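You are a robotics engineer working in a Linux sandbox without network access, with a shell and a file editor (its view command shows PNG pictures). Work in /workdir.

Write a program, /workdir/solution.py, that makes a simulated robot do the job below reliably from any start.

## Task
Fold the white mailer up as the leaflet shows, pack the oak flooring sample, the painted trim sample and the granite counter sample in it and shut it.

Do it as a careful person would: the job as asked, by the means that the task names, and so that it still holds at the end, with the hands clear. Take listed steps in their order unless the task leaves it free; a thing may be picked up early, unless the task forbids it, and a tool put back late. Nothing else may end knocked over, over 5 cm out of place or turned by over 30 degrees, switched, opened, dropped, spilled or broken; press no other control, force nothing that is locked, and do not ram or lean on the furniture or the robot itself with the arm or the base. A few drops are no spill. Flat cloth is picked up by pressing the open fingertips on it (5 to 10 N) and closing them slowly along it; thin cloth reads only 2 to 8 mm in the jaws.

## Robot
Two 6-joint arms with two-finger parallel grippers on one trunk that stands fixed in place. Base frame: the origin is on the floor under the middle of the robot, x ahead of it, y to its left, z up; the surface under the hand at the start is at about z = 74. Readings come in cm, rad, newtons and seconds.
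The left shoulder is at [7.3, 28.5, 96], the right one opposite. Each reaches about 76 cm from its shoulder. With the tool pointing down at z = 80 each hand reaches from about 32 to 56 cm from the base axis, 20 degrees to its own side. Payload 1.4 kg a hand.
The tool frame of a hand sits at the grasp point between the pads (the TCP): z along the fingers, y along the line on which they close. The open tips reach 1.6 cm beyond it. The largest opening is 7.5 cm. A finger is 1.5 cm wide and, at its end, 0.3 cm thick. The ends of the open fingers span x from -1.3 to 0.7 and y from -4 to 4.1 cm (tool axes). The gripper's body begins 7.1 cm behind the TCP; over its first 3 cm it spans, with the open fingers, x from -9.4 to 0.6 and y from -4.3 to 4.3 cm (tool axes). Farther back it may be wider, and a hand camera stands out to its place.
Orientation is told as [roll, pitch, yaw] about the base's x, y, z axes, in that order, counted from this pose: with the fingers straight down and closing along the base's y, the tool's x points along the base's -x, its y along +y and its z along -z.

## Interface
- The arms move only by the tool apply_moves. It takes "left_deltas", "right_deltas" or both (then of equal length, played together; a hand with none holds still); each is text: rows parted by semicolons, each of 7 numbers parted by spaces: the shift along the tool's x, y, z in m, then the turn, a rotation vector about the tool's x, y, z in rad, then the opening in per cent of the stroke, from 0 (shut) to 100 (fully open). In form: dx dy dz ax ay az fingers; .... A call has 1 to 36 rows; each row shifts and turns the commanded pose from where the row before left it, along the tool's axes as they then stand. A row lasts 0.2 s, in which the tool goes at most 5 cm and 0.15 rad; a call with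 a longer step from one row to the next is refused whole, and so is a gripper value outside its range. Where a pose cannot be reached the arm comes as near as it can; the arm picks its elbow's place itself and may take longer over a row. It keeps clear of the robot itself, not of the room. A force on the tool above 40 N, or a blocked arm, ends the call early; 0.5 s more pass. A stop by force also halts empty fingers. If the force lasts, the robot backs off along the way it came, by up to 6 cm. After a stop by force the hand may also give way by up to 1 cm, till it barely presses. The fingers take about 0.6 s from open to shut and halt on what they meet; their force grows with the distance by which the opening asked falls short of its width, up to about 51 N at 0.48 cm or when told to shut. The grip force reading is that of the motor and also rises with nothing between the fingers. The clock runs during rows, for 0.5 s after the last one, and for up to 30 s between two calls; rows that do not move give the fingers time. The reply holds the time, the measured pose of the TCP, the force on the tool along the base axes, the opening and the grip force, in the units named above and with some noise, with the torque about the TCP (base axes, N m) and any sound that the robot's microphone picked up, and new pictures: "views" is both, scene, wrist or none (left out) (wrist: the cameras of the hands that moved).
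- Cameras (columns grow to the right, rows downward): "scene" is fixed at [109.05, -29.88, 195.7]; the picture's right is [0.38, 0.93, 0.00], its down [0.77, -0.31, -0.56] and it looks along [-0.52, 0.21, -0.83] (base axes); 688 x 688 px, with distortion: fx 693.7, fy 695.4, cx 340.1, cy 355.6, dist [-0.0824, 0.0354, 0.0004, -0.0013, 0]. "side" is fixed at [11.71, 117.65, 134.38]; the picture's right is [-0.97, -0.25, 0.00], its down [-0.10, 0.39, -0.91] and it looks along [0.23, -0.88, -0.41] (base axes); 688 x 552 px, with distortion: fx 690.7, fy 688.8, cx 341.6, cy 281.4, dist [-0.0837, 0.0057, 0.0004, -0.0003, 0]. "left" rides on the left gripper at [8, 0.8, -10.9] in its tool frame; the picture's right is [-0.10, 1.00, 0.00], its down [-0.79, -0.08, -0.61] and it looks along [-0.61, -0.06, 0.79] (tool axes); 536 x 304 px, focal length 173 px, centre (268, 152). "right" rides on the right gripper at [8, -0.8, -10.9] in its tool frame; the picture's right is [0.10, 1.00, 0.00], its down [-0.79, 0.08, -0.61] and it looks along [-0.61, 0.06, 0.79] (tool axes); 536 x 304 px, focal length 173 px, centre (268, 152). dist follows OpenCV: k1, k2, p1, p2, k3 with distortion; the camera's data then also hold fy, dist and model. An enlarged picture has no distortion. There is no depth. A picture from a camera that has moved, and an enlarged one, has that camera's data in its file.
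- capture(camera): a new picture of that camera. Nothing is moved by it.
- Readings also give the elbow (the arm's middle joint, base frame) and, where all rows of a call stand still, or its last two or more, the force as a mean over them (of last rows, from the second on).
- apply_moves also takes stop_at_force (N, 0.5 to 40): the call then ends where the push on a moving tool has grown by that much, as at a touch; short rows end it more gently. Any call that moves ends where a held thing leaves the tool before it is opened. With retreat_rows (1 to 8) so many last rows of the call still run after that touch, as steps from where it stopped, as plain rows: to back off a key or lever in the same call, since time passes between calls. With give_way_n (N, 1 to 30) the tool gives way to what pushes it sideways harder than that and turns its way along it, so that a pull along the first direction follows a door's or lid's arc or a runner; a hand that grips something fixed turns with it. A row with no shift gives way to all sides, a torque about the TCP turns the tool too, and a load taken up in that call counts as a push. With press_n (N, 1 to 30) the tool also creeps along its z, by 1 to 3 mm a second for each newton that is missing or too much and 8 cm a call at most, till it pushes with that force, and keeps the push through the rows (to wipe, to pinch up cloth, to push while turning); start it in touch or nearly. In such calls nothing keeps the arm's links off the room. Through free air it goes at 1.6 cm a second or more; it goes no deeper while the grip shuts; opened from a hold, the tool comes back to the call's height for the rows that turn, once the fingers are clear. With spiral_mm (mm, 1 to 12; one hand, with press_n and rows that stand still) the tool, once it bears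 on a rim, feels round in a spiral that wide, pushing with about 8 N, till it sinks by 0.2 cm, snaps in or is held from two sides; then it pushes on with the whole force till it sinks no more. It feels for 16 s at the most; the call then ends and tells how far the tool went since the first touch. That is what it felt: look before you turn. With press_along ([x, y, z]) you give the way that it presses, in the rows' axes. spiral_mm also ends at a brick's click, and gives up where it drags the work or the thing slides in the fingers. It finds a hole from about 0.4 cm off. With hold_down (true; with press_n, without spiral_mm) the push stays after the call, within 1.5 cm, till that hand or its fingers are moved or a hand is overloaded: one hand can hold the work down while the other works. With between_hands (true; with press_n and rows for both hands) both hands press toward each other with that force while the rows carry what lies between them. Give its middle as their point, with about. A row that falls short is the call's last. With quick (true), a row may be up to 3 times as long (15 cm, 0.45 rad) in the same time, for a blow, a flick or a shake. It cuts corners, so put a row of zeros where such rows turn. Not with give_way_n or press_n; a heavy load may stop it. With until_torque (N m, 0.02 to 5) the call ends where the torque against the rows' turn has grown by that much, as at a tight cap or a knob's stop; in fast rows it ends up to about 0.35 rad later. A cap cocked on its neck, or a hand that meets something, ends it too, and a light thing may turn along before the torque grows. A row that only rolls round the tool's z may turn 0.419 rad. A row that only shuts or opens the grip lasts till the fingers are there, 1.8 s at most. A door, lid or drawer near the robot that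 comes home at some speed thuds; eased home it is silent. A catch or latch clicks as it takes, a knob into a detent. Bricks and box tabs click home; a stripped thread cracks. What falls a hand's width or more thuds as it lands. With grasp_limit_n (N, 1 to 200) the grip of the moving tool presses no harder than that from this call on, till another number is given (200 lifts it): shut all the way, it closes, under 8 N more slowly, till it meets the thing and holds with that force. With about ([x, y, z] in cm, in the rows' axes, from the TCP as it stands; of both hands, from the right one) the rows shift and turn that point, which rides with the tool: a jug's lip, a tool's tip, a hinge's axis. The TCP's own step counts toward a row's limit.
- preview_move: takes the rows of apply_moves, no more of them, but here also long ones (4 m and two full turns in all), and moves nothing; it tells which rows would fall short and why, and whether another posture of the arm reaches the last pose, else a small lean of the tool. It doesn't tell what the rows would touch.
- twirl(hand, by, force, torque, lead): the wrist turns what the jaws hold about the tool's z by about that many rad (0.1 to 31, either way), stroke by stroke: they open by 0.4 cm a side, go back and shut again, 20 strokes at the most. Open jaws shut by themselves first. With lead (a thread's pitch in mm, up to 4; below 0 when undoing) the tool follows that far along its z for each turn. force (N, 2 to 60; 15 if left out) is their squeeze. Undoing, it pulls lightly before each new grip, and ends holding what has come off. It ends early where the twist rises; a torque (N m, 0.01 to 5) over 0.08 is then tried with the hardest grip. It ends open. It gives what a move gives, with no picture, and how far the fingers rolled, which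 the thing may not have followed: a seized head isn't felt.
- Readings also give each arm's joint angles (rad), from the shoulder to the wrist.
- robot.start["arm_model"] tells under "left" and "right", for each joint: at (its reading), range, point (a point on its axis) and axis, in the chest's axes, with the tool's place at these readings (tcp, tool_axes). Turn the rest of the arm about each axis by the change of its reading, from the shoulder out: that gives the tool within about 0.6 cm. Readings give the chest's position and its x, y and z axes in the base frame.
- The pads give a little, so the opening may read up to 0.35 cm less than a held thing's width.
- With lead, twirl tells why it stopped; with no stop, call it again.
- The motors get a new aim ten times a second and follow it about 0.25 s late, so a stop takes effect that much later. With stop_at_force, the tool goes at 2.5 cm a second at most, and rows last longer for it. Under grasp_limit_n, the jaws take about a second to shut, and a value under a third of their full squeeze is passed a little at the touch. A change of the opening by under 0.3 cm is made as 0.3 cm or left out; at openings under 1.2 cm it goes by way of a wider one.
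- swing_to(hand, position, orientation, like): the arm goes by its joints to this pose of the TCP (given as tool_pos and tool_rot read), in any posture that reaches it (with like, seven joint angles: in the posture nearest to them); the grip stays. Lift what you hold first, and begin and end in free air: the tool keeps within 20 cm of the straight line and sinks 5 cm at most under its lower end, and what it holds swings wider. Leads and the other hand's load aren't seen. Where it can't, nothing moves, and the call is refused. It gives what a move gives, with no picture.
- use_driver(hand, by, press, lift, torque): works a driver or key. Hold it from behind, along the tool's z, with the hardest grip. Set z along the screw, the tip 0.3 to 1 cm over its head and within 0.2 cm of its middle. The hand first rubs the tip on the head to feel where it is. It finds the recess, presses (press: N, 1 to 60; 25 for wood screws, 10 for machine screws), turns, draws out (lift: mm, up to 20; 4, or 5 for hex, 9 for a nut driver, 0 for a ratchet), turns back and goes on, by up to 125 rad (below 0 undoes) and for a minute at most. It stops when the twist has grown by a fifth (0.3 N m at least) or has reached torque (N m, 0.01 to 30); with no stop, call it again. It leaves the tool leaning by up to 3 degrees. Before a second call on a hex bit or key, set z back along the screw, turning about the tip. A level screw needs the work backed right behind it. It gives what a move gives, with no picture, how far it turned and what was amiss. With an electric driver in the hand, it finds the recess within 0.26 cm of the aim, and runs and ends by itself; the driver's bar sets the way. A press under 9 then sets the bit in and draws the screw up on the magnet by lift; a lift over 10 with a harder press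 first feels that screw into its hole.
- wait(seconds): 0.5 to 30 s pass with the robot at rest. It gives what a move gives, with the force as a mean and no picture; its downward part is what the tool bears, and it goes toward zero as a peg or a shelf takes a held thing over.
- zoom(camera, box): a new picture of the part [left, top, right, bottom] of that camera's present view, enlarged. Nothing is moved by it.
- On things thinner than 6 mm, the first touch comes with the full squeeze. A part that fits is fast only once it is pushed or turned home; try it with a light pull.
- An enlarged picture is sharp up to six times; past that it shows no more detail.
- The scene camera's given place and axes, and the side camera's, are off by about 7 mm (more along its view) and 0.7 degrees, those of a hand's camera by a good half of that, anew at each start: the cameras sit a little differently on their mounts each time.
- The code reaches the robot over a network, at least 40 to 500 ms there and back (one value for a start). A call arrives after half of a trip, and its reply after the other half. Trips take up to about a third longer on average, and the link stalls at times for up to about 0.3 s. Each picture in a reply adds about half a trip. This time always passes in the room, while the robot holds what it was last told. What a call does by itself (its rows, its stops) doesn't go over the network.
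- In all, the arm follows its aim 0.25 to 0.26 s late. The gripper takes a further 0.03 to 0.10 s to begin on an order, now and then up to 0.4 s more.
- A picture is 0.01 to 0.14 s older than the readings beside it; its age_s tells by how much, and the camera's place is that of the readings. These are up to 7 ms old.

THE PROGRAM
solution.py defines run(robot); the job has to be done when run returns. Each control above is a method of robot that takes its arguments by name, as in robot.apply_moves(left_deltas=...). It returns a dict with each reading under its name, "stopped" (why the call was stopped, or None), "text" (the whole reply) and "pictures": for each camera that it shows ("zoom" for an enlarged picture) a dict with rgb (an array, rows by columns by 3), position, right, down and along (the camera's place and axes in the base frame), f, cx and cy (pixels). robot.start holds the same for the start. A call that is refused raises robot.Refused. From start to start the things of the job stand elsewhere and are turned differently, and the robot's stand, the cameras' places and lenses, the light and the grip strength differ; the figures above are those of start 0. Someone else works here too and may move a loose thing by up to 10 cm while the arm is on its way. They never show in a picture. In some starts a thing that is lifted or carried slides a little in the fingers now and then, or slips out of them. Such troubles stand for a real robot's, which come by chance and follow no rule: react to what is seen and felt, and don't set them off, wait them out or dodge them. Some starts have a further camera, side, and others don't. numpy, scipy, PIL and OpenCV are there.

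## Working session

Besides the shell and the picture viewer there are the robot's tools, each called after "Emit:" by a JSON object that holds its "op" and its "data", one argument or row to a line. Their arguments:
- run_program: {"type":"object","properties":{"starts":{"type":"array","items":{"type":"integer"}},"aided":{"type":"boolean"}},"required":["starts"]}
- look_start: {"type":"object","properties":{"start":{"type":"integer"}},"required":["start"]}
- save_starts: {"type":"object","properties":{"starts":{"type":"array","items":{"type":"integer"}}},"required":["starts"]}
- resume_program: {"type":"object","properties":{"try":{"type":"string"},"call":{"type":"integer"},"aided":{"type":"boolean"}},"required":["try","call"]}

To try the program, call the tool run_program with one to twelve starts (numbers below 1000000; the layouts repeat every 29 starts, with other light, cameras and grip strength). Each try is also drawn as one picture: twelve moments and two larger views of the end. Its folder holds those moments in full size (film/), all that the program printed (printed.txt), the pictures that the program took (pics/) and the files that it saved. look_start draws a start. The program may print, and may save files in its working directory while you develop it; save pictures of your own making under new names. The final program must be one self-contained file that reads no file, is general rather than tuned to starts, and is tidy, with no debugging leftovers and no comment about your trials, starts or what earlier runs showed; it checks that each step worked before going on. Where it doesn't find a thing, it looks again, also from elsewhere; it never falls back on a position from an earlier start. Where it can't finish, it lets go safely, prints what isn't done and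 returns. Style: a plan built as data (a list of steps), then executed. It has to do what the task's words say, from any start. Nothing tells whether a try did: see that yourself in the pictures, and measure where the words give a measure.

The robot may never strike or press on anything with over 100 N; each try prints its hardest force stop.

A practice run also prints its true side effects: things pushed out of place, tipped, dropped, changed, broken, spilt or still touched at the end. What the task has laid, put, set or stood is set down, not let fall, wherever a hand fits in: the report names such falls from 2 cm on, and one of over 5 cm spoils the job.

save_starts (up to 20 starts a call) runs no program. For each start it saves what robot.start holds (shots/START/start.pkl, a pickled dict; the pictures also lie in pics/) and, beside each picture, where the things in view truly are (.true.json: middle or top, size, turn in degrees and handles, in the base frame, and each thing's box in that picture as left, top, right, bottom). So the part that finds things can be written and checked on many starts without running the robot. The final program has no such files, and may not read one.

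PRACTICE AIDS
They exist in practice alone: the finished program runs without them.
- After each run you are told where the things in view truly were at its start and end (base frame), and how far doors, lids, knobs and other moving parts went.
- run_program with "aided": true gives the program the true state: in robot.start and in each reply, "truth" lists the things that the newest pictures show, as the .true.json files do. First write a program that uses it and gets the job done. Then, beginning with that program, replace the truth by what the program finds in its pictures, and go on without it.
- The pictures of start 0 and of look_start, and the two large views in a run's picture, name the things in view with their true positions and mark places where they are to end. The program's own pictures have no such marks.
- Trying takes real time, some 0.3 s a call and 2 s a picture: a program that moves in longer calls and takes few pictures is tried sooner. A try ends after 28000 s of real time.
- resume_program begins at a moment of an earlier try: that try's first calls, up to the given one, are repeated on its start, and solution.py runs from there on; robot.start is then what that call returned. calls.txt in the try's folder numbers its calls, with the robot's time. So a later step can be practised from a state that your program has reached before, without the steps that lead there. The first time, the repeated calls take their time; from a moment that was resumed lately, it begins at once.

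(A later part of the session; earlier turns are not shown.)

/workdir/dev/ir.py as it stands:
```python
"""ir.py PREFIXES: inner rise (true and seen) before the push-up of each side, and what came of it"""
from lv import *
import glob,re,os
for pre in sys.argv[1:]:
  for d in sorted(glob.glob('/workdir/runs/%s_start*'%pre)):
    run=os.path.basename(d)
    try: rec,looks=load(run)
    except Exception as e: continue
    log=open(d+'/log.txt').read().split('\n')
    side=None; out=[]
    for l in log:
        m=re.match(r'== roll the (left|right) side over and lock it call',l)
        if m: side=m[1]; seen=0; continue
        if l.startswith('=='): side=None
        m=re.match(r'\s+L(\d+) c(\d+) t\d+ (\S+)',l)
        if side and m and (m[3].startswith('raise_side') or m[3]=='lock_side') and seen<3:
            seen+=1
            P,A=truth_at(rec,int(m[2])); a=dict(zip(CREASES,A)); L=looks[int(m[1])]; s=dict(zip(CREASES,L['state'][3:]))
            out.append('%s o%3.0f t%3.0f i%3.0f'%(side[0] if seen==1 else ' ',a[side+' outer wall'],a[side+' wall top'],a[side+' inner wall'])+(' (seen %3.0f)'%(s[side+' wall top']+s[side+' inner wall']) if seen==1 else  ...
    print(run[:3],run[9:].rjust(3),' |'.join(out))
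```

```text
truly, at the end (base frame, cm): white mailer middle [38.3, 0.3, 74.1], turned -92.0 degrees; oak flooring sample middle [39.0, 0.5, 75.1], turned 90.0 degrees; white mailer inside top [38.7, 0.3, 74.3], turned -92.0 degrees; painted trim sample middle [38.6, 0.7, 76.7], turned 89.0 degrees; granite counter sample middle [38.9, -0.3, 78.3], turned 88.0 degrees; white mailer left wall top middle [38.5, 9.4, 81.3], turned to 89.4 degrees (shut 90.0, open 0.0); white mailer left front ear middle [35.5, 9.4, 77.6], turned to 89.5 degrees (shut 90.0, open 0.0); white mailer right wall top middle [38.0, -8.7, 81.3], turned to 89.6 degrees (shut 90.0, open 0.0); white mailer left outer wall middle [38.6, 9.7, 77.7], turned to 89.6 degrees (shut 90.0, open 0.0); white mailer right outer wall middle [38.0, -9.0, 77.7], turned to 89.6 degrees (shut 90.0, open 0.0); white mailer left inner wall middle [38.5, 9.0, 77.8], turned to 90.1 degrees (shut 90.0, open 0.0); white mailer left lid wing middle [38.7, 8.3, 78.4], turned to 94.4 degrees (shut 90.0, open 0.0); white mailer right inner wall middle [38.0, -8.3, 77.8], turned to 89.9 degrees (shut 90.0, open 0.0); white mailer right lid wing middle [38.2, -7.7, 78.4], turned to 92.5 degrees (shut 90.0, open 0.0); white mailer left back ear middle [41.5, 9.3, 77.5], turned to 89.5 degrees (shut 90.0, open 0.0); white mailer right back ear middle [40.9, -8.8, 77.5], turned to 89.5 degrees (shut 90.0, open 0.0)
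truly, parts that move: white mailer front wall turns from 90 (shut) to 0 (open) degrees: 0 at the start, 0 to 158.7 on the way, 89.3 at the end; white mailer left outer wall turns from 90 (shut) to 0 (open) degrees: -0 at the start, -0 to 90.4 on the way, 89.6 at the end; white mailer left front ear turns from 90 (shut) to 0 (open) degrees: -0 at the start, -69.7 to 90 on the way, 89.5 at the end; white mailer back wall turns from 90 (shut) to 0 (open) degrees: -0 at the start, -0.3 to 91.1 on the way, 91.1 at the end; white mailer left wall top turns from 90 (shut) to 0 (open) degrees: 0 at the start, 0 to 90.8 on the way, 89.4 at the end; white mailer left back ear turns from 90 (shut) to 0 (open) degrees: 0 at the start, 0 to 90.9 on the way, 89.5 at the end; white mailer right front ear turns from 90 (shut) to 0 (open) degrees: -0 at the start, -69.7 to 90 on the way, 89.5 at the end; white mailer right outer wall turns from 90 (shut) to 0 (open) degrees: -0 at the start, -4.3 to 90.3 on the way, 89.6 at the end
The mailer is folded, packed and shut.

start 125: the program ran to its end; ended at 575 s after 391 calls; force stops 0; side effects: none; picture: runs/047_start125/film.png
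truly, at the start (base frame, cm): white mailer middle [42.3, -3.1, 74.1], turned -82.0 degrees; oak flooring sample middle [51.7, 42.6, 74.8], turned 155.0 degrees; white mailer inside top [42.7, -3.1, 74.3], turned -82.0 degrees; painted trim sample middle [63.4, -22.9, 74.8], turned -78.0 degrees; granite counter sample middle [66.3, -35.2, 74.8], turned -69.0 degrees; white mailer left front ear middle [32.0, 7.0, 74.1], turned to -0.0 degrees (shut 90.0, open 0.0); white mailer front wall middle [33.4, -4.3, 74.1], turned to -0.0 degrees (shut 90.0, open 0.0); white mailer left outer wall middle [40.6, 9.7, 74.1], turned to -0.0 degrees (shut 90.0, open 0.0); white mailer right front ear middle [35.1, -15.6, 74.1], turned to -0.0 degrees (shut 90.0, open 0.0); white mailer left wall top middle [40.0, 13.5, 74.1], turned to 0.0 degrees (shut 90.0, open 0.0); white mailer left inner wall middle [39.5, 17.3, 74.1], turned to 0.0 degrees (shut 90.0, open 0.0); white mailer right outer wall middle [44.0, -15.9, 74.1], turned to -0.0 degrees (shut 90.0, open 0.0); white mailer right wall top middle [44.5, -19.8, 74.1], turned to 0.0 degrees (shut 90.0, open 0.0); white mailer right inner wall middle [45.0, -23.6, 74.1], turned to 0.0 degrees (shut 90.0, open 0.0); white mailer left back ear middle [49.5, 9.3, 74.1], turned to 0.0 degrees (shut 90.0, open 0.0); white mailer back wall middle [51.2, -1.9, 74.1], turned to -0.0 degrees (shut 90.0, open 0.0)
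truly, at the end (base frame, cm): white mailer middle [37.7, 1.3, 74.1], turned -94.0 degrees; oak flooring sample middle [39.0, 1.1, 75.1], turned 87.0 degrees; white mailer inside top [38.1, 1.3, 74.3], turned -94.0 degrees; painted trim sample middle [38.8, 1.3, 76.7], turned 87.0 degrees; granite counter sample middle [39.0, 0.4, 78.3], turned 89.0 degrees; white mailer right wall top middle [37.0, -7.7, 81.3], turned to 89.1 degrees (shut 90.0, open 0.0); white mailer left wall top middle [38.3, 10.3, 81.3], turned to 89.8 degrees (shut 90.0, open 0.0); white mailer left front ear middle [35.3, 10.5, 77.6], turned to 89.5 degrees (shut 90.0, open 0.0); white mailer right front ear middle [34.0, -7.5, 77.6], turned to 89.5 degrees (shut 90.0, open 0.0); white mailer right outer wall middle [37.0, -8.0, 77.7], turned to 89.6 degrees (shut 90.0, open 0.0); white mailer right inner wall middle [37.1, -7.3, 77.8], turned to 90.3 degrees (shut 90.0, open 0.0); white mailer left outer wall middle [38.4, 10.6, 77.7], turned to 89.6 degrees (shut 90.0, open 0.0); white mailer right lid wing middle [37.3, -6.8, 78.4], turned to 91.5 degrees (shut 90.0, open 0.0); white mailer right back ear middle [40.0, -7.9, 77.5], turned to 89.5 degrees (shut 90.0, open 0.0); white mailer left inner wall middle [38.3, 9.9, 77.8], turned to 89.6 degrees (shut 90.0, open 0.0); white mailer left lid wing middle [38.4, 9.3, 78.4], turned to 94.4 degrees (shut 90.0, open 0.0)
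truly, parts that move: white mailer left front ear turns from 90 (shut) to 0 (open) degrees: -0 at the start, -70.6 to 90 on the way, 89.5 at the end; white mailer front wall turns from 90 (shut) to 0 (open) degrees: -0 at the start, -0 to 159 on the way, 89.3 at the end; white mailer left outer wall turns from 90 (shut) to 0 (open) degrees: -0 at the start, -0 to 90.3 on the way, 89.6 at the end; white mailer right front ear turns from 90 (shut) to 0 (open) degrees: -0 at the start, -70.6 to 90 on the way, 89.5 at the end; white mailer left wall top turns from 90 (shut) to 0 (open) degrees: 0 at the start, 0 to 99.1 on the way, 89.8 at the end; white mailer left inner wall turns from 90 (shut) to 0 (open) degrees: 0 at the start, 0 to 102 on the way, 89.6 at the end; white mailer right outer wall turns from 90 (shut) to 0 (open) degrees: -0 at the start, -3.6 to 90.4 on the way, 89.6 at the end; white mailer right wall top turns from 90 (shut) to 0 (open) degrees: 0 at the start, 0 to 90.5 on the way, 89.1 at the end
The mailer is folded, packed and shut.

start 126: the program ran to its end; ended at 517 s after 379 calls; force stops 0; side effects: none; picture: runs/047_start126/film.png
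truly, at the start (base frame, cm): white mailer middle [38.4, -13.7, 74.1], turned -88.0 degrees; oak flooring sample middle [52.5, 15.7, 74.8], turned -78.0 degrees; white mailer inside top [38.8, -13.7, 74.3], turned -88.0 degrees; painted trim sample middle [54.6, -34.8, 74.8], turned -42.0 degrees; granite counter sample middle [47.5, -46.1, 74.8], turned 2.0 degrees; white mailer left front ear middle [29.3, -2.6, 74.1], turned to -0.0 degrees (shut 90.0, open 0.0); white mailer left outer wall middle [38.0, -0.8, 74.1], turned to -0.0 degrees (shut 90.0, open 0.0); white mailer left wall top middle [37.9, 3.1, 74.1], turned to 0.0 degrees (shut 90.0, open 0.0); white mailer front wall middle [29.5, -13.9, 74.1], turned to 0.0 degrees (shut 90.0, open 0.0); white mailer left inner wall middle [37.8, 6.9, 74.1], turned to 0.0 degrees (shut 90.0, open 0.0); white mailer right front ear middle [30.0, -25.3, 74.1], turned to -0.0 degrees (shut 90.0, open 0.0); white mailer left back ear middle [46.9, -2.0, 74.1], turned to 0.0 degrees (shut 90.0, open 0.0); white mailer right outer wall middle [38.8, -26.6, 74.1], turned to -0.0 degrees (shut 90.0, open 0.0); white mailer right wall top middle [38.9, -30.5, 74.1], turned to 0.0 degrees (shut 90.0, open 0.0); white mailer right inner wall middle [39.0, -34.3, 74.1], turned to 0.0 degrees (shut 90.0, open 0.0); white mailer back wall middle [47.4, -13.4, 74.1], turned to -0.0 degrees (shut 90.0, open 0.0)
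truly, at the end (base frame, cm): white mailer middle [36.5, 0.9, 74.1], turned -88.0 degrees; oak flooring sample middle [37.4, 2.1, 75.1], turned 91.0 degrees; white mailer inside top [36.9, 0.9, 74.3], turned -88.0 degrees; painted trim sample middle [37.9, 0.7, 76.7], turned 94.0 degrees; granite counter sample middle [37.5, 0.1, 78.3], turned 95.0 degrees; white mailer left wall top middle [36.1, 9.9, 81.3], turned to 89.3 degrees (shut 90.0, open 0.0); white mailer right wall top middle [36.8, -8.1, 81.3], turned to 85.6 degrees (shut 90.0, open 0.0); white mailer left front ear middle [33.1, 9.8, 77.6], turned to 89.5 degrees (shut 90.0, open 0.0); white mailer right front ear middle [33.8, -8.2, 77.6], turned to 89.5 degrees (shut 90.0, open 0.0); white mailer left outer wall middle [36.1, 10.2, 77.7], turned to 89.6 degrees (shut 90.0, open 0.0); white mailer right outer wall middle [36.8, -8.5, 77.7], turned to 89.6 degrees (shut 90.0, open 0.0); white mailer left inner wall middle [36.1, 9.5, 77.8], turned to 90.2 degrees (shut 90.0, open 0.0); white mailer left lid wing middle [36.3, 9.1, 78.4], turned to 89.2 degrees (shut 90.0, open 0.0); white mailer right inner wall middle [36.8, -7.7, 77.8], turned to 93.8 degrees (shut 90.0, open 0.0); white mailer right lid wing middle [37.0, -7.2, 78.4], turned to 92.3 degrees (shut 90.0, open 0.0); white mailer left back ear middle [39.0, 10.0, 77.5], turned to 89.5 degrees (shut 90.0, open 0.0)
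truly, parts that move: white mailer left front ear turns from 90 (shut) to 0 (open) degrees: -0 at the start, -72.6 to 90 on the way, 89.5 at the end; white mailer left outer wall turns from 90 (shut) to 0 (open) degrees: -0 at the start, -0 to 90.3 on the way, 89.6 at the end; white mailer left wall top turns from 90 (shut) to 0 (open) degrees: 0 at the start, 0 to 99.1 on the way, 89.3 at the end; white mailer front wall turns from 90 (shut) to 0 (open) degrees: 0 at the start, 0 to 159.6 on the way, 89.3 at the end; white mailer left inner wall turns from 90 (shut) to 0 (open) degrees: 0 at the start, 0 to 109.9 on the way, 90.2 at the end; white mailer right front ear turns from 90 (shut) to 0 (open) degrees: -0 at the start, -72.6 to 90 on the way, 89.5 at the end; white mailer left back ear turns from 90 (shut) to 0 (open) degrees: 0 at the start, 0 to 90.9 on the way, 89.5 at the end; white mailer right outer wall turns from 90 (shut) to 0 (open) degrees: -0 at the start, -4.5 to 90.4 on the way, 89.6 at the end
The mailer is folded, packed and shut.

start 127: the program ran to its end; ended at 338 s after 199 calls; force stops 0; side effects: none; picture: runs/047_start127/film.png
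truly, at the start (base frame, cm): white mailer middle [42.4, -3.4, 74.1], turned -101.0 degrees; oak flooring sample middle [57.6, 37.0, 74.8], turned -24.0 degrees; white mailer inside top [42.8, -3.5, 74.3], turned -101.0 degrees; painted trim sample middle [72.7, -24.2, 74.8], turned 117.0 degrees; granite counter sample middle [46.4, -35.5, 74.8], turned -72.0 degrees; white mailer left front ear middle [36.0, 9.5, 74.1], turned to -0.0 degrees (shut 90.0, open 0.0); white mailer front wall middle [33.6, -1.7, 74.1], turned to -0.0 degrees (shut 90.0, open 0.0); white mailer left outer wall middle [44.9, 9.2, 74.1], turned to -0.0 degrees (shut 90.0, open 0.0); white mailer left wall top middle [45.6, 13.0, 74.1], turned to 0.0 degrees (shut 90.0, open 0.0); white mailer right front ear middle [31.5, -12.9, 74.1], turned to -0.0 degrees (shut 90.0, open 0.0); white mailer left inner wall middle [46.4, 16.8, 74.1], turned to 0.0 degrees (shut 90.0, open 0.0); white mailer right outer wall middle [39.9, -16.1, 74.1], turned to -0.0 degrees (shut 90.0, open 0.0); white mailer right wall top middle [39.1, -19.9, 74.1], turned to 0.0 degrees (shut 90.0, open 0.0); white mailer right inner wall middle [38.4, -23.6, 74.1], turned to 0.0 degrees (shut 90.0, open 0.0); white mailer left back ear middle [53.2, 6.0, 74.1], turned to 0.0 degrees (shut 90.0, open 0.0); white mailer right back ear middle [48.8, -16.3, 74.1], turned to 0.0 degrees (shut 90.0, open 0.0)
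truly, at the end (base frame, cm): white mailer middle [35.7, -3.4, 78.0], turned -76.0 degrees; oak flooring sample middle [57.6, 37.0, 74.8], turned -24.0 degrees; white mailer inside top [36.1, -3.3, 77.8], turned -76.0 degrees; painted trim sample middle [58.6, -30.0, 74.8], turned 112.0 degrees; granite counter sample middle [46.4, -35.5, 74.8], turned -72.0 degrees; white mailer left wall top middle [34.8, 12.3, 80.9], turned to 14.1 degrees (shut 90.0, open 0.0); white mailer left inner wall middle [36.3, 15.2, 82.9], turned to 2.8 degrees (shut 90.0, open 0.0); white mailer left outer wall middle [34.1, 8.9, 79.3], turned to 33.7 degrees (shut 90.0, open 0.0); white mailer front wall middle [34.2, -3.7, 84.4], turned to 87.5 degrees (shut 90.0, open 0.0); white mailer right front ear middle [38.0, -12.3, 82.8], turned to 84.5 degrees (shut 90.0, open 0.0); white mailer right back ear middle [44.9, -10.5, 76.7], turned to 88.6 degrees (shut 90.0, open 0.0); white mailer left front ear middle [33.7, 5.5, 82.6], turned to 88.7 degrees (shut 90.0, open 0.0); white mailer back wall middle [42.9, -1.7, 74.2], turned to 44.4 degrees (shut 90.0, open 0.0); white mailer left back ear middle [40.6, 7.1, 76.6], turned to 89.2 degrees (shut 90.0, open 0.0); white mailer right outer wall middle [38.7, -16.0, 78.0], turned to -2.2 degrees (shut 90.0, open 0.0); white mailer right wall top middle [39.5, -19.7, 78.0], turned to 12.2 degrees (shut 90.0, open 0.0)
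truly, parts that move: white mailer left front ear turns from 90 (shut) to 0 (open) degrees: -0 at the start, -72.4 to 89 on the way, 88.7 at the end; white mailer front wall turns from 90 (shut) to 0 (open) degrees: -0 at the start, -0 to 159.5 on the way, 87.5 at the end; white mailer left outer wall turns from 90 (shut) to 0 (open) degrees: -0 at the start, -0 to 67.6 on the way, 33.7 at the end; white mailer left wall top turns from 90 (shut) to 0 (open) degrees: 0 at the start, 0 to 15.8 on the way, 14.1 at the end; white mailer right front ear turns from 90 (shut) to 0 (open) degrees: -0 at the start, -72.4 to 84.8 on the way, 84.5 at the end; white mailer left inner wall turns from 90 (shut) to 0 (open) degrees: 0 at the start, -9 to 34 on the way, 2.8 at the end; white mailer right outer wall turns from 90 (shut) to 0 (open) degrees: -0 at the start, -3.8 to 0.2 on the way, -2.2 at the end; white mailer right wall top turns from 90 (shut) to 0 (open) degrees: 0 at the start, 0 to 13.9 on the way, 12.2 at the end
Could not roll the left side over and lock it: the left hand fell short. Not done: roll the left side over and lock it; roll the right side over and lock it; stand the box free; pack the oak flooring sample; pack the painted trim sample; pack the granite counter sample; fold the tuck; fold the wings; shut the lid.

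start 128: the program ran to its end; ended at 559 s after 373 calls; force stops 0; side effects: none; picture: runs/047_start128/film.png
truly, at the start (base frame, cm): white mailer middle [43.0, -4.9, 74.1], turned -72.0 degrees; oak flooring sample middle [50.7, 34.4, 74.8], turned -176.0 degrees; white mailer inside top [43.4, -4.8, 74.3], turned -72.0 degrees; painted trim sample middle [67.7, -20.8, 74.8], turned 141.0 degrees; granite counter sample middle [55.3, -44.1, 74.8], turned -49.0 degrees; white mailer left front ear middle [31.2, 3.3, 74.1], turned to -0.0 degrees (shut 90.0, open 0.0); white mailer left outer wall middle [39.1, 7.4, 74.1], turned to -0.0 degrees (shut 90.0, open 0.0); white mailer left wall top middle [37.9, 11.1, 74.1], turned to 0.0 degrees (shut 90.0, open 0.0); white mailer left inner wall middle [36.8, 14.7, 74.1], turned to 0.0 degrees (shut 90.0, open 0.0); white mailer front wall middle [34.5, -7.6, 74.1], turned to 0.0 degrees (shut 90.0, open 0.0); white mailer right front ear middle [38.1, -18.4, 74.1], turned to -0.0 degrees (shut 90.0, open 0.0); white mailer left back ear middle [48.0, 8.6, 74.1], turned to 0.0 degrees (shut 90.0, open 0.0); white mailer right outer wall middle [47.0, -17.2, 74.1], turned to -0.0 degrees (shut 90.0, open 0.0); white mailer back wall middle [51.6, -2.2, 74.1], turned to -0.0 degrees (shut 90.0, open 0.0); white mailer right wall top middle [48.1, -20.9, 74.1], turned to 0.0 degrees (shut 90.0, open 0.0); white mailer right inner wall middle [49.3, -24.5, 74.1], turned to 0.0 degrees (shut 90.0, open 0.0)
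truly, at the end (base frame, cm): white mailer middle [37.5, -0.1, 74.1], turned -96.0 degrees; oak flooring sample middle [38.6, 0.0, 75.1], turned 85.0 degrees; white mailer inside top [37.9, -0.1, 74.3], turned -96.0 degrees; painted trim sample middle [38.4, -0.1, 76.7], turned -94.0 degrees; granite counter sample middle [38.7, -0.1, 78.3], turned 86.0 degrees; white mailer right wall top middle [36.6, -9.1, 81.3], turned to 89.6 degrees (shut 90.0, open 0.0); white mailer left wall top middle [38.3, 8.9, 81.3], turned to 89.0 degrees (shut 90.0, open 0.0); white mailer left front ear middle [35.3, 9.2, 77.6], turned to 89.5 degrees (shut 90.0, open 0.0); white mailer right front ear middle [33.6, -8.8, 77.6], turned to 89.5 degrees (shut 90.0, open 0.0); white mailer right outer wall middle [36.6, -9.4, 77.7], turned to 89.6 degrees (shut 90.0, open 0.0); white mailer left outer wall middle [38.4, 9.2, 77.7], turned to 89.6 degrees (shut 90.0, open 0.0); white mailer right inner wall middle [36.6, -8.7, 77.8], turned to 89.8 degrees (shut 90.0, open 0.0); white mailer left inner wall middle [38.3, 8.5, 77.8], turned to 90.4 degrees (shut 90.0, open 0.0); white mailer right lid wing middle [36.9, -8.1, 78.4], turned to 93.6 degrees (shut 90.0, open 0.0); white mailer right back ear middle [39.5, -9.3, 77.5], turned to 89.5 degrees (shut 90.0, open 0.0); white mailer left lid wing middle [38.4, 7.8, 78.4], turned to 94.5 degrees (shut 90.0, open 0.0)
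truly, parts that move: white mailer left front ear turns from 90 (shut) to 0 (open) degrees: -0 at the start, -71.7 to 90.4 on the way, 89.5 at the end; white mailer left outer wall turns from 90 (shut) to 0 (open) degrees: -0 at the start, -0 to 90.4 on the way, 89.6 at the end; white mailer left wall top turns from 90 (shut) to 0 (open) degrees: 0 at the start, 0 to 90.5 on the way, 89 at the end; white mailer left inner wall turns from 90 (shut) to 0 (open) degrees: 0 at the start, 0 to 127.8 on the way, 90.4 at the end; white mailer front wall turns from 90 (shut) to 0 (open) degrees: 0 at the start, 0 to 159.3 on the way, 89.3 at the end; white mailer right front ear turns from 90 (shut) to 0 (open) degrees: -0 at the start, -71.7 to 90 on the way, 89.5 at the end; white mailer left back ear turns from 90 (shut) to 0 (open) degrees: 0 at the start, 0 to 90.3 on the way, 89.5 at the end; white mailer right outer wall turns from 90 (shut) to 0 (open) degrees: -0 at the start, -3.8 to 90.4 on the way, 89.6 at the end
The mailer is folded, packed and shut.

start 129: the program ran to its end; ended at 601 s after 375 calls; force stops 0; side effects: none; picture: runs/047_start129/film.png
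truly, at the start (base frame, cm): white mailer middle [39.1, -1.0, 74.1], turned -127.0 degrees; oak flooring sample middle [34.0, 29.0, 74.8], turned 166.0 degrees; white mailer inside top [39.4, -1.3, 74.3], turned -127.0 degrees; painted trim sample middle [47.8, -38.5, 74.8], turned 176.0 degrees; granite counter sample middle [30.4, -37.1, 74.8], turned 25.0 degrees; white mailer front wall middle [32.0, 4.4, 74.1], turned to 0.0 degrees (shut 90.0, open 0.0); white mailer left front ear middle [39.0, 13.4, 74.1], turned to -0.0 degrees (shut 90.0, open 0.0); white mailer right back ear middle [39.2, -15.4, 74.1], turned to 0.0 degrees (shut 90.0, open 0.0); white mailer right inner wall middle [26.6, -17.4, 74.1], turned to 0.0 degrees (shut 90.0, open 0.0); white mailer right wall top middle [28.9, -14.3, 74.1], turned to 0.0 degrees (shut 90.0, open 0.0); white mailer right lid wing middle [46.6, -20.4, 74.1], turned to 0.0 degrees (shut 90.0, open 0.0); white mailer right outer wall middle [31.2, -11.3, 74.1], turned to -0.0 degrees (shut 90.0, open 0.0); white mailer left outer wall middle [46.9, 9.2, 74.1], turned to -0.0 degrees (shut 90.0, open 0.0); white mailer right front ear middle [25.2, -4.7, 74.1], turned to -0.0 degrees (shut 90.0, open 0.0); white mailer left wall top middle [49.3, 12.3, 74.1], turned to 0.0 degrees (shut 90.0, open 0.0); white mailer back wall middle [46.2, -6.5, 74.1], turned to -0.0 degrees (shut 90.0, open 0.0)
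truly, at the end (base frame, cm): white mailer middle [37.2, 0.3, 74.1], turned -91.0 degrees; oak flooring sample middle [38.1, 1.3, 75.1], turned 87.0 degrees; white mailer inside top [37.6, 0.3, 74.3], turned -91.0 degrees; painted trim sample middle [37.4, -0.3, 76.7], turned -93.0 degrees; granite counter sample middle [37.3, -0.1, 78.3], turned 90.0 degrees; white mailer left wall top middle [37.4, 9.3, 81.3], turned to 89.3 degrees (shut 90.0, open 0.0); white mailer left front ear middle [34.3, 9.4, 77.6], turned to 89.5 degrees (shut 90.0, open 0.0); white mailer right wall top middle [37.0, -8.7, 81.3], turned to 89.5 degrees (shut 90.0, open 0.0); white mailer left outer wall middle [37.4, 9.7, 77.7], turned to 89.6 degrees (shut 90.0, open 0.0); white mailer right outer wall middle [37.0, -9.0, 77.7], turned to 89.6 degrees (shut 90.0, open 0.0); white mailer left inner wall middle [37.4, 8.9, 77.8], turned to 90.1 degrees (shut 90.0, open 0.0); white mailer left lid wing middle [37.5, 8.4, 78.4], turned to 92.7 degrees (shut 90.0, open 0.0); white mailer right inner wall middle [37.0, -8.3, 77.8], turned to 89.9 degrees (shut 90.0, open 0.0); white mailer right lid wing middle [37.2, -7.7, 78.4], turned to 94.5 degrees (shut 90.0, open 0.0); white mailer left back ear middle [40.3, 9.3, 77.5], turned to 89.5 degrees (shut 90.0, open 0.0); white mailer right back ear middle [39.9, -8.8, 77.5], turned to 89.5 degrees (shut 90.0, open 0.0)
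truly, parts that move: white mailer front wall turns from 90 (shut) to 0 (open) degrees: 0 at the start, 0 to 159.5 on the way, 89.3 at the end; white mailer left front ear turns from 90 (shut) to 0 (open) degrees: -0 at the start, -72.2 to 90.1 on the way, 89.5 at the end; white mailer right back ear turns from 90 (shut) to 0 (open) degrees: 0 at the start, 0 to 91 on the way, 89.5 at the end; white mailer right inner wall turns from 90 (shut) to 0 (open) degrees: 0 at the start, 0 to 103.7 on the way, 89.9 at the end; white mailer right wall top turns from 90 (shut) to 0 (open) degrees: 0 at the start, 0 to 99 on the way, 89.5 at the end; white mailer right lid wing turns from 90 (shut) to 0 (open) degrees: 0 at the start, -1.5 to 172 on the way, 94.5 at the end; white mailer right outer wall turns from 90 (shut) to 0 (open) degrees: -0 at the start, -0.4 to 90.3 on the way, 89.6 at the end; white mailer left outer wall turns from 90 (shut) to 0 (open) degrees: -0 at the start, -0 to 90.4 on the way, 89.6 at the end
The mailer is folded, packed and shut.

start 130: the program ran to its end; ended at 618 s after 427 calls; force stops 0; side effects: none; picture: runs/047_start130/film.png
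truly, at the start (base frame, cm): white mailer middle [41.3, 10.7, 74.1], turned -101.0 degrees; oak flooring sample middle [39.4, 47.0, 74.8], turned 150.0 degrees; white mailer inside top [41.7, 10.6, 74.3], turned -101.0 degrees; painted trim sample middle [64.0, -12.5, 74.8], turned -4.0 degrees; granite counter sample middle [44.6, -21.1, 74.8], turned 40.0 degrees; white mailer left front ear middle [34.8, 23.5, 74.1], turned to -0.0 degrees (shut 90.0, open 0.0); white mailer front wall middle [32.5, 12.4, 74.1], turned to -0.0 degrees (shut 90.0, open 0.0); white mailer left outer wall middle [43.7, 23.3, 74.1], turned to -0.0 degrees (shut 90.0, open 0.0); white mailer left wall top middle [44.4, 27.2, 74.1], turned to 0.0 degrees (shut 90.0, open 0.0); white mailer left inner wall middle [45.2, 30.9, 74.1], turned to 0.0 degrees (shut 90.0, open 0.0); white mailer left back ear middle [52.1, 20.2, 74.1], turned to 0.0 degrees (shut 90.0, open 0.0); white mailer right front ear middle [30.5, 1.2, 74.1], turned to -0.0 degrees (shut 90.0, open 0.0); white mailer back wall middle [50.1, 9.0, 74.1], turned to -0.0 degrees (shut 90.0, open 0.0); white mailer right outer wall middle [38.8, -2.0, 74.1], turned to -0.0 degrees (shut 90.0, open 0.0); white mailer left lid wing middle [60.7, 18.0, 74.1], turned to 0.0 degrees (shut 90.0, open 0.0); white mailer right wall top middle [38.1, -5.8, 74.1], turned to 0.0 degrees (shut 90.0, open 0.0)
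truly, at the end (base frame, cm): white mailer middle [35.3, 1.2, 74.1], turned -102.0 degrees; oak flooring sample middle [37.0, 1.4, 75.1], turned 74.0 degrees; painted trim sample middle [36.9, 0.7, 76.7], turned 74.0 degrees; granite counter sample middle [37.1, 0.6, 78.3], turned 75.0 degrees; white mailer right wall top middle [33.4, -7.6, 81.3], turned to 90.1 degrees (shut 90.0, open 0.0); white mailer left wall top middle [37.3, 10.1, 81.3], turned to 89.3 degrees (shut 90.0, open 0.0); white mailer left front ear middle [34.3, 10.7, 77.6], turned to 89.5 degrees (shut 90.0, open 0.0); white mailer right lid wing middle [33.2, -6.6, 79.8], turned to 91.7 degrees (shut 90.0, open 0.0); white mailer left lid wing middle [36.7, 9.4, 79.8], turned to 89.2 degrees (shut 90.0, open 0.0); white mailer right outer wall middle [33.3, -7.9, 77.7], turned to 89.6 degrees (shut 90.0, open 0.0); white mailer left outer wall middle [37.3, 10.4, 77.7], turned to 89.6 degrees (shut 90.0, open 0.0); white mailer right back ear middle [36.2, -8.2, 77.5], turned to 89.5 degrees (shut 90.0, open 0.0); white mailer right inner wall middle [33.5, -7.2, 77.8], turned to 89.3 degrees (shut 90.0, open 0.0); white mailer left inner wall middle [37.2, 9.7, 77.8], turned to 90.1 degrees (shut 90.0, open 0.0); white mailer left back ear middle [40.1, 9.4, 77.5], turned to 89.5 degrees (shut 90.0, open 0.0); white mailer tuck flap middle [30.4, 2.3, 80.3], turned to 100.6 degrees (shut 90.0, open 0.0)
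truly, parts that move: white mailer left front ear turns from 90 (shut) to 0 (open) degrees: -0 at the start, -73.5 to 90.5 on the way, 89.5 at the end; white mailer front wall turns from 90 (shut) to 0 (open) degrees: -0 at the start, -0 to 159.9 on the way, 89.3 at the end; white mailer left outer wall turns from 90 (shut) to 0 (open) degrees: -0 at the start, -0 to 90.3 on the way, 89.6 at the end; white mailer left wall top turns from 90 (shut) to 0 (open) degrees: 0 at the start, 0 to 96.2 on the way, 89.3 at the end; white mailer left inner wall turns from 90 (shut) to 0 (open) degrees: 0 at the start, 0 to 108.6 on the way, 90.1 at the end; white mailer left back ear turns from 90 (shut) to 0 (open) degrees: 0 at the start, 0 to 91.8 on the way, 89.5 at the end; white mailer right front ear turns from 90 (shut) to 0 (open) degrees: -0 at the start, -73.5 to 90 on the way, 89.5 at the end; white mailer back wall turns from 90 (shut) to 0 (open) degrees: -0 at the start, -0 to 91.1 on the way, 91 at the end
Could not shut the lid: the lid springs up. Not done: shut the lid.
```

```bash
cd /workdir; grep -E "TROUBLE|     call|LOST|NONE|tilt" runs/047_start*/log.txt | grep -v "click, click$\|in reach$\|left the tool$\|would fall short" | sed 's/runs.047_start//; s/; the commanded pose is now the measured one//' | cut -c1-200; cd dev; python3 ir.py 047 | cut -c1-75; sed -n '/crease the left inner/,/attempt 1/p' ../runs/047_start127/log.txt | cut -c1-150 | grep -v "reach<"
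```

```text
119/log.txt:     call 274 stopped in row 5 (right hand): the held thing left the tool
119/log.txt:  TROUBLE stopped in row 5 (right hand): the held thing left the tool @ pack>lay_in>convey>move>move call 274 | l tip [-10.2  37.3  16.3] gap 7.49 F [ 0.3 -0.9  0.1] | r tip [-2.  39.6  2.
119/log.txt:  TROUBLE the granite counter sample is not in the jaws @ pack>lay_in>grasp>check_load call 302 | l tip [-10.9  36.9  15.8] gap 7.49 F [-0.2  0.4  0.2] | r tip [ 8.8 33.3  0.4] gap 0.00 F 
119/log.txt:     call 400 stopped in row 4 (left hand): the held thing left the tool
120/log.txt:     find grani NONE d [-27.5  42.5  58. ]
120/log.txt:  TROUBLE the inner wall stays down @ lift_inner_wall call 60 | l tip [ 0.1 15.5 14.9] gap 5.47 F [ 0.8 -0.1 -1.6] | r tip [4.  6.  0.5] gap 0.00 F [ 1.4 -0.7 23.1]
120/log.txt:     call 227 stopped in row 3 (right hand): the held thing left the tool
120/log.txt:     call 372 stopped in row 5 (left hand): the held thing left the tool
120/log.txt:     call 377 stopped in row 4 (left hand): the held thing left the tool
121/log.txt:     call 339 stopped in row 2 (left hand): the held thing left the tool
122/log.txt:  TROUBLE the lid springs up @ shut_lid call 355 | l tip [-6.5 37.2 16.4] gap 7.49 F [ 0.6 -0.4  0.2] | r tip [-10.7  36.3  16.1] gap 7.49 F [ 0.7  0.  -0.8]
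122/log.txt:  TROUBLE the lid springs up @ shut_lid call 370 | l tip [-5.8 37.8 16.1] gap 7.49 F [-0.6 -0.2 -0.6] | r tip [-10.9  36.3  15.9] gap 7.49 F [-1.  -0.5  0.4]
123/log.txt:     call 346 stopped in row 5 (left hand): the held thing left the tool
123/log.txt:     call 351 stopped in row 3 (left hand): the held thing left the tool
125/log.txt:     call 381 stopped in row 4 (left hand): the held thing left the tool
126/log.txt:     call 243 stopped in row 5 (left hand): the held thing left the tool
126/log.txt:  TROUBLE stopped in row 5 (left hand): the held thing left the tool @ pack>lay_in>convey>move>move call 243 | l tip [16.5 28.4  2.8] gap 0.00 F [-0.6 -0.2  0.4] | r tip [-10.5  37.   16.3
127/log.txt:  TROUBLE the side wall has not come up @ lock_side>raise_side call 180 | l tip [ 1.3 15.3  4.9] gap 6.28 F [-5.7 12.  -0.8] | r tip [3.2 8.3 3.9] gap 0.27 F [ 6.6 -8.   4.1]
127/log.txt:     call 194 left hand out of reach, approached as far as the arm can: row 10 (row 10: the arm would meet the robot's body; short by 1.3 cm and 0.07 rad)
127/log.txt:  TROUBLE the left hand fell short @ lock_side>raise_side>move>move call 194 | l tip [-0.8 14.4  4.1] gap 6.40 F [2.9 1.8 1.3] | r tip [3.6 7.7 4. ] gap 0.20 F [ 0.  -1.2  2.5]
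127/log.txt:     call 195 left hand out of reach, approached as far as the arm can: row 5 (row 5: the arm would meet the robot's body; short by 2.5 cm and 0.017 rad)
127/log.txt:     call 196 left hand out of reach, approached as far as the arm can: row 4 (row 4: the arm would meet the robot's body; short by 2.6 cm and 0.017 rad)
127/log.txt:     call 198 left hand out of reach, approached as far as the arm can: row 4 (row 4: the arm would meet the robot's body; short by 2.7 cm and 0.017 rad)
127/log.txt:  TROUBLE the left hand fell short @ back_off>let_go>move>move call 198 | l tip [-0.5 14.8  4. ] gap 7.45 F [ 0.2 -0.5 -2.5] | r tip [ 2.7  7.6 10.1] gap 3.00 F [ 0.1  0.3 -1.6]
127/log.txt:     call 199 left hand out of reach, approached as far as the arm can: row 4 (row 4: the arm would meet the robot's body; short by 2.6 cm and 0.017 rad)
128/log.txt:     call 363 stopped in row 3 (left hand): the held thing left the tool
130/log.txt:  TROUBLE the lid springs up @ shut_lid call 380 | l tip [-16.5  33.8  16.3] gap 7.49 F [-0.9  0.1  0.5] | r tip [ 0.3 37.6 16.4] gap 7.42 F [-0.2 -0.4 -0.2]
130/log.txt:  TROUBLE the lid springs up @ shut_lid call 395 | l tip [-16.1  33.9  16. ] gap 7.49 F [ 1.7 -0.4  0.4] | r tip [ 0.5 38.1 16.2] gap 7.42 F [0.  0.8 0.4]
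130/log.txt:  TROUBLE the lid springs up @ shut_lid call 410 | l tip [-16.2  33.8  16.2] gap 7.49 F [ 1.2 -0.4 -0.3] | r tip [ 0.9 37.9 16. ] gap 7.42 F [-0.4 -1.2 -0.3]
130/log.txt:  TROUBLE the lid springs up @ shut_lid call 425 | l tip [-16.2  33.8  16. ] gap 7.49 F [ 0.3 -1.1  0.4] | r tip [ 0.8 37.9 16.1] gap 7.42 F [-0.2 -0.3  0.2]
047 119 l o 22 t 12 i 40 (seen  54) |  o 81 t 18 i 58 |  o 88 t 25 i106 |r 
047 120 l o 23 t 33 i  6 (seen  39) |  o 81 t 57 i 12 |  o 88 t 85 i 42 |r 
047 121 l o 22 t 28 i 12 (seen  40) |  o 90 t 41 i 17 |  o 90 t 97 i 25 |r 
047 122 l o 23 t 12 i 32 (seen  45) |  o 88 t 18 i 46 |  o 90 t 26 i102 |r 
047 123 l o 23 t 12 i 38 (seen  50) |  o 82 t 18 i 56 |  o 90 t 27 i105 |r 
047 124 l o 22 t 11 i 42 (seen  56) |  o 78 t 17 i 62 |  o 90 t 26 i104 |r 
047 125 l o 22 t 32 i  9 (seen  43) |  o 90 t 46 i 12 |  o 90 t 99 i 23 |r 
047 126 l o 22 t 31 i  9 (seen  41) |  o 90 t 44 i 12 |  o 90 t 99 i 22 |r 
047 127 l o 22 t 12 i 28 (seen  43) |  o 65 t 11 i -9
047 128 l o 23 t 14 i 33 (seen  47) |  o 86 t 20 i 46 |  o 90 t 31 i 98 |r 
047 129 l o 22 t 12 i 36 (seen  50) |  o 80 t 20 i 55 |  o 89 t 26 i105 |r 
047 130 l o 23 t 16 i 18 (seen  33) |  o 90 t 29 i 30 |  o 90 t 83 i 40 |r 
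== crease the left inner wall call 58 t90
  L15 c67 t105 lift_inner_wall q0.94 [38.7 -0.5 -2.1] d [ 0.3 -0.6 -1.1] lwt=18(14) liw=29(34)
== crease the right back ear call 67 t105
  L17 c77 t124 fold_back_ear q0.95 [38.6 -0.5 -2. ] d [ 0.2 -0.6 -1. ] rbe=42(41)
  L19 c85 t136 fold_back_ear q0.93 [38.6 -0.5 -2. ] d [ 0.2 -0.6 -1. ] rbe=89(88)
== crease the right inner wall call 85 t136
  L21 c94 t152 lift_inner_wall q0.91 [38.5 -0.5 -2.1] d [ 0.2 -0.6 -1.1] lwt=11(14) liw=36(34) rwt=19(12) riw=30(35)
== stand the front wall up call 94 t152
  L23 c105 t176 crease_front_wall<stand_front_wall q0.83 [39.2  0.2 -2.2] d [ 0.1 -0.5 -1.2] fw=26(26) rwt=12(12)
  L25 c120 t205 stand_front_wall q0.91 [39.1  0.2 -2.5] d [-0.1 -0.6 -1.5] fw=95(94) lfe=-40(-39) rfe=-45(-39)
== fold the right front ear in call 120 t205
  L27 c129 t225 fold_front_ear q0.90 [39.1  0.2 -2.4] d [-0.1 -0.6 -1.4] rfe=86(85)
== fold the left front ear in call 129 t225
  L30 c143 t248 fold_front_ear q0.90 [39.1  0.2 -2.7] d [ 0.  -0.5 -1.7] lfe=90(89) rwt=19(12)
== raise the back wall call 143 t248
  L32 c152 t262 swing_back_wall<raise_back_wall q0.87 [39.1  0.2 -2.3] d [ 0.1 -0.6 -1.3] bw=48(48)
  L34 c162 t277 carry<raise_back_wall q0.92 [40.  -0.2  0.6] d [ 0.2 -0.7 -1.4]
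  L35 c168 t286 swing_back_wall<raise_back_wall q0.82 [40.  -0.3 -0.3] d [ 0.1 -0.7 -1.3] bw=92(92)
== roll the left side over and lock it call 168 t286
  L37 c176 t299 raise_side<lock_side q0.83 [40.  -0.7  0.1] d [ 0.2 -0.7 -0.9] low=21(22)
  L38 c180 t306 raise_side<lock_side q0.83 [40.  -5.3  6.6] d [-0.  -0.7 -1.4] low=64(65) lwt=5(11) liw=4(-9) rbe=93(106)
  TROUBLE the side wall has not come up @ lock_side>raise_side call 180 | l tip [ 1.3 15.3  4.9] gap 6.28 F [-5.7 12.  -0.8] | r tip [3.2 8.3 3.9] gap
  L39 c184 t311 back_off q0.83 [38.6 -3.6 12.7] d [ 0.1 -0.7 -1.3] low=37 liw=12(4)
== roll the left side over and lock it attempt 1 call 184 t311
```

```bash
cd /workdir; sed -n '/fold the tuck/,$p' runs/047_start130/log.txt | cut -c1-170 | head -48
```

```text
== fold the tuck call 295 t441
  L54 c299 t447 reach<hold_lid q0.83 [39.4  0.6  2.2] d [-0.2 -0.9 -0.8] low=87(90)
  L55 c303 t452 hold_lid<fold_tuck q0.84 [39.4  0.6  3.1] d [-0.2 -0.8 -0.9]
  L56 c314 t466 carry<fold_tuck q0.83 [38.9  0.5 -2.8] d [-0.2 -0.9 -0.8] rw=171(172)
  L57 c318 t469 reach<fold_tuck q0.86 [38.9  0.5 -2.7] d [-0.2 -0.9 -0.7]
  L58 c329 t487 fold_tuck q0.88 [38.8  0.5 -4.7] d [-0.1 -0.9 -0.7] tuck=90(89)
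== fold the wings call 329 t487
  L59 c333 t491 reach<pinch_wing q0.89 [38.8  0.5 -4.6] d [-0.1 -0.9 -0.6]
  L60 c344 t507 fold_wings q0.88 [38.7 -0.  -2.9] d [-0.1 -1.1 -0.9] low=94(90) lw=97(99) rwt=80(90) rw=105(104)
  L61 c348 t511 square_wings<fold_wings q0.81 [38.6  0.1 -2.8] d [-0.2 -1.  -0.8]
  L62 c352 t516 square_wings<fold_wings q0.81 [38.5  0.1 -2.8] d [-0.3 -1.  -0.8] rw=95(95)
  L63 c356 t521 square_wings<fold_wings q0.82 [38.5  0.1 -2.8] d [-0.3 -1.  -0.8]
== shut the lid call 357 t524
  L64 c361 t527 reach<lower_lid q0.79 [38.5  0.2 -2.9] d [-0.3 -0.9 -0.9]
  L65 c366 t533 lower_lid<shut_lid q0.76 [38.2  0.   0.7] d [-0.2 -0.9 -1.3] lid=23(20) tuck=112(126)
  L66 c370 t536 lower_lid<shut_lid q0.72 [36.6  0.3 -4.8] d [-0.3 -0.7 -0.8] lid=40(38) tuck=110(136)
  L67 c374 t540 lower_lid<shut_lid q0.66 [ 35.2   0.3 -13.1] d [-0.2 -0.9 -0.1] lid=57(58) tuck=130(136)
  L68 c380 t552 shut_lid q0.83 [ 35.1   0.3 -13.3] d [-0.3 -0.9 -0.3] lid=73 tuck=97
  TROUBLE the lid springs up @ shut_lid call 380 | l tip [-16.5  33.8  16.3] gap 7.49 F [-0.9  0.1  0.5] | r tip [ 0.3 37.6 16.4] gap 7.42 F [-0.2 -0.4 -0.2]
  L69 c385 t557 back_off q0.83 [ 35.1   0.2 -13.3] d [-0.3 -1.  -0.3]
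== shut the lid attempt 1 call 385 t557
  L70 c389 t561 reach<shut_lid q0.84 [ 35.1   0.1 -13.3] d [-0.3 -1.1 -0.3] lw=97(89)
  L71 c395 t572 shut_lid q0.82 [ 34.9   0.4 -13. ] d [-0.4 -0.8 -1. ] rw=102(92)
  TROUBLE the lid springs up @ shut_lid call 395 | l tip [-16.1  33.9  16. ] gap 7.49 F [ 1.7 -0.4  0.4] | r tip [ 0.5 38.1 16.2] gap 7.42 F [0.  0.8 0.4]
  L72 c400 t577 back_off q0.79 [ 34.9   0.3 -13.1] d [-0.4 -0.9 -1.1]
== shut the lid attempt 2 call 400 t577
  L73 c404 t582 reach<shut_lid q0.84 [ 34.9   0.1 -13.3] d [-0.4 -1.1 -1.3]
  L74 c410 t592 shut_lid q0.81 [ 34.9   0.4 -13.3] d [-0.4 -0.8 -1.3] lwt=94(89)
  TROUBLE the lid springs up @ shut_lid call 410 | l tip [-16.2  33.8  16.2] gap 7.49 F [ 1.2 -0.4 -0.3] | r tip [ 0.9 37.9 16. ] gap 7.42 F [-0.4 -1.2 -0.3]
  L75 c415 t597 back_off q0.80 [ 34.9   0.3 -13.1] d [-0.4 -0.9 -1.1] rw=108(92)
== shut the lid attempt 3 call 415 t597
  L76 c419 t602 reach<shut_lid q0.83 [ 34.9   0.2 -13.3] d [-0.4 -1.  -1.3] lw=103(89)
  L77 c425 t613 shut_lid q0.81 [ 34.8   0.5 -13.2] d [-0.5 -0.7 -1.2]
  TROUBLE the lid springs up @ shut_lid call 425 | l tip [-16.2  33.8  16. ] gap 7.49 F [ 0.3 -1.1  0.4] | r tip [ 0.8 37.9 16.1] gap 7.42 F [-0.2 -0.3  0.2]
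== let go call 425 t613
END t618 calls 427
```

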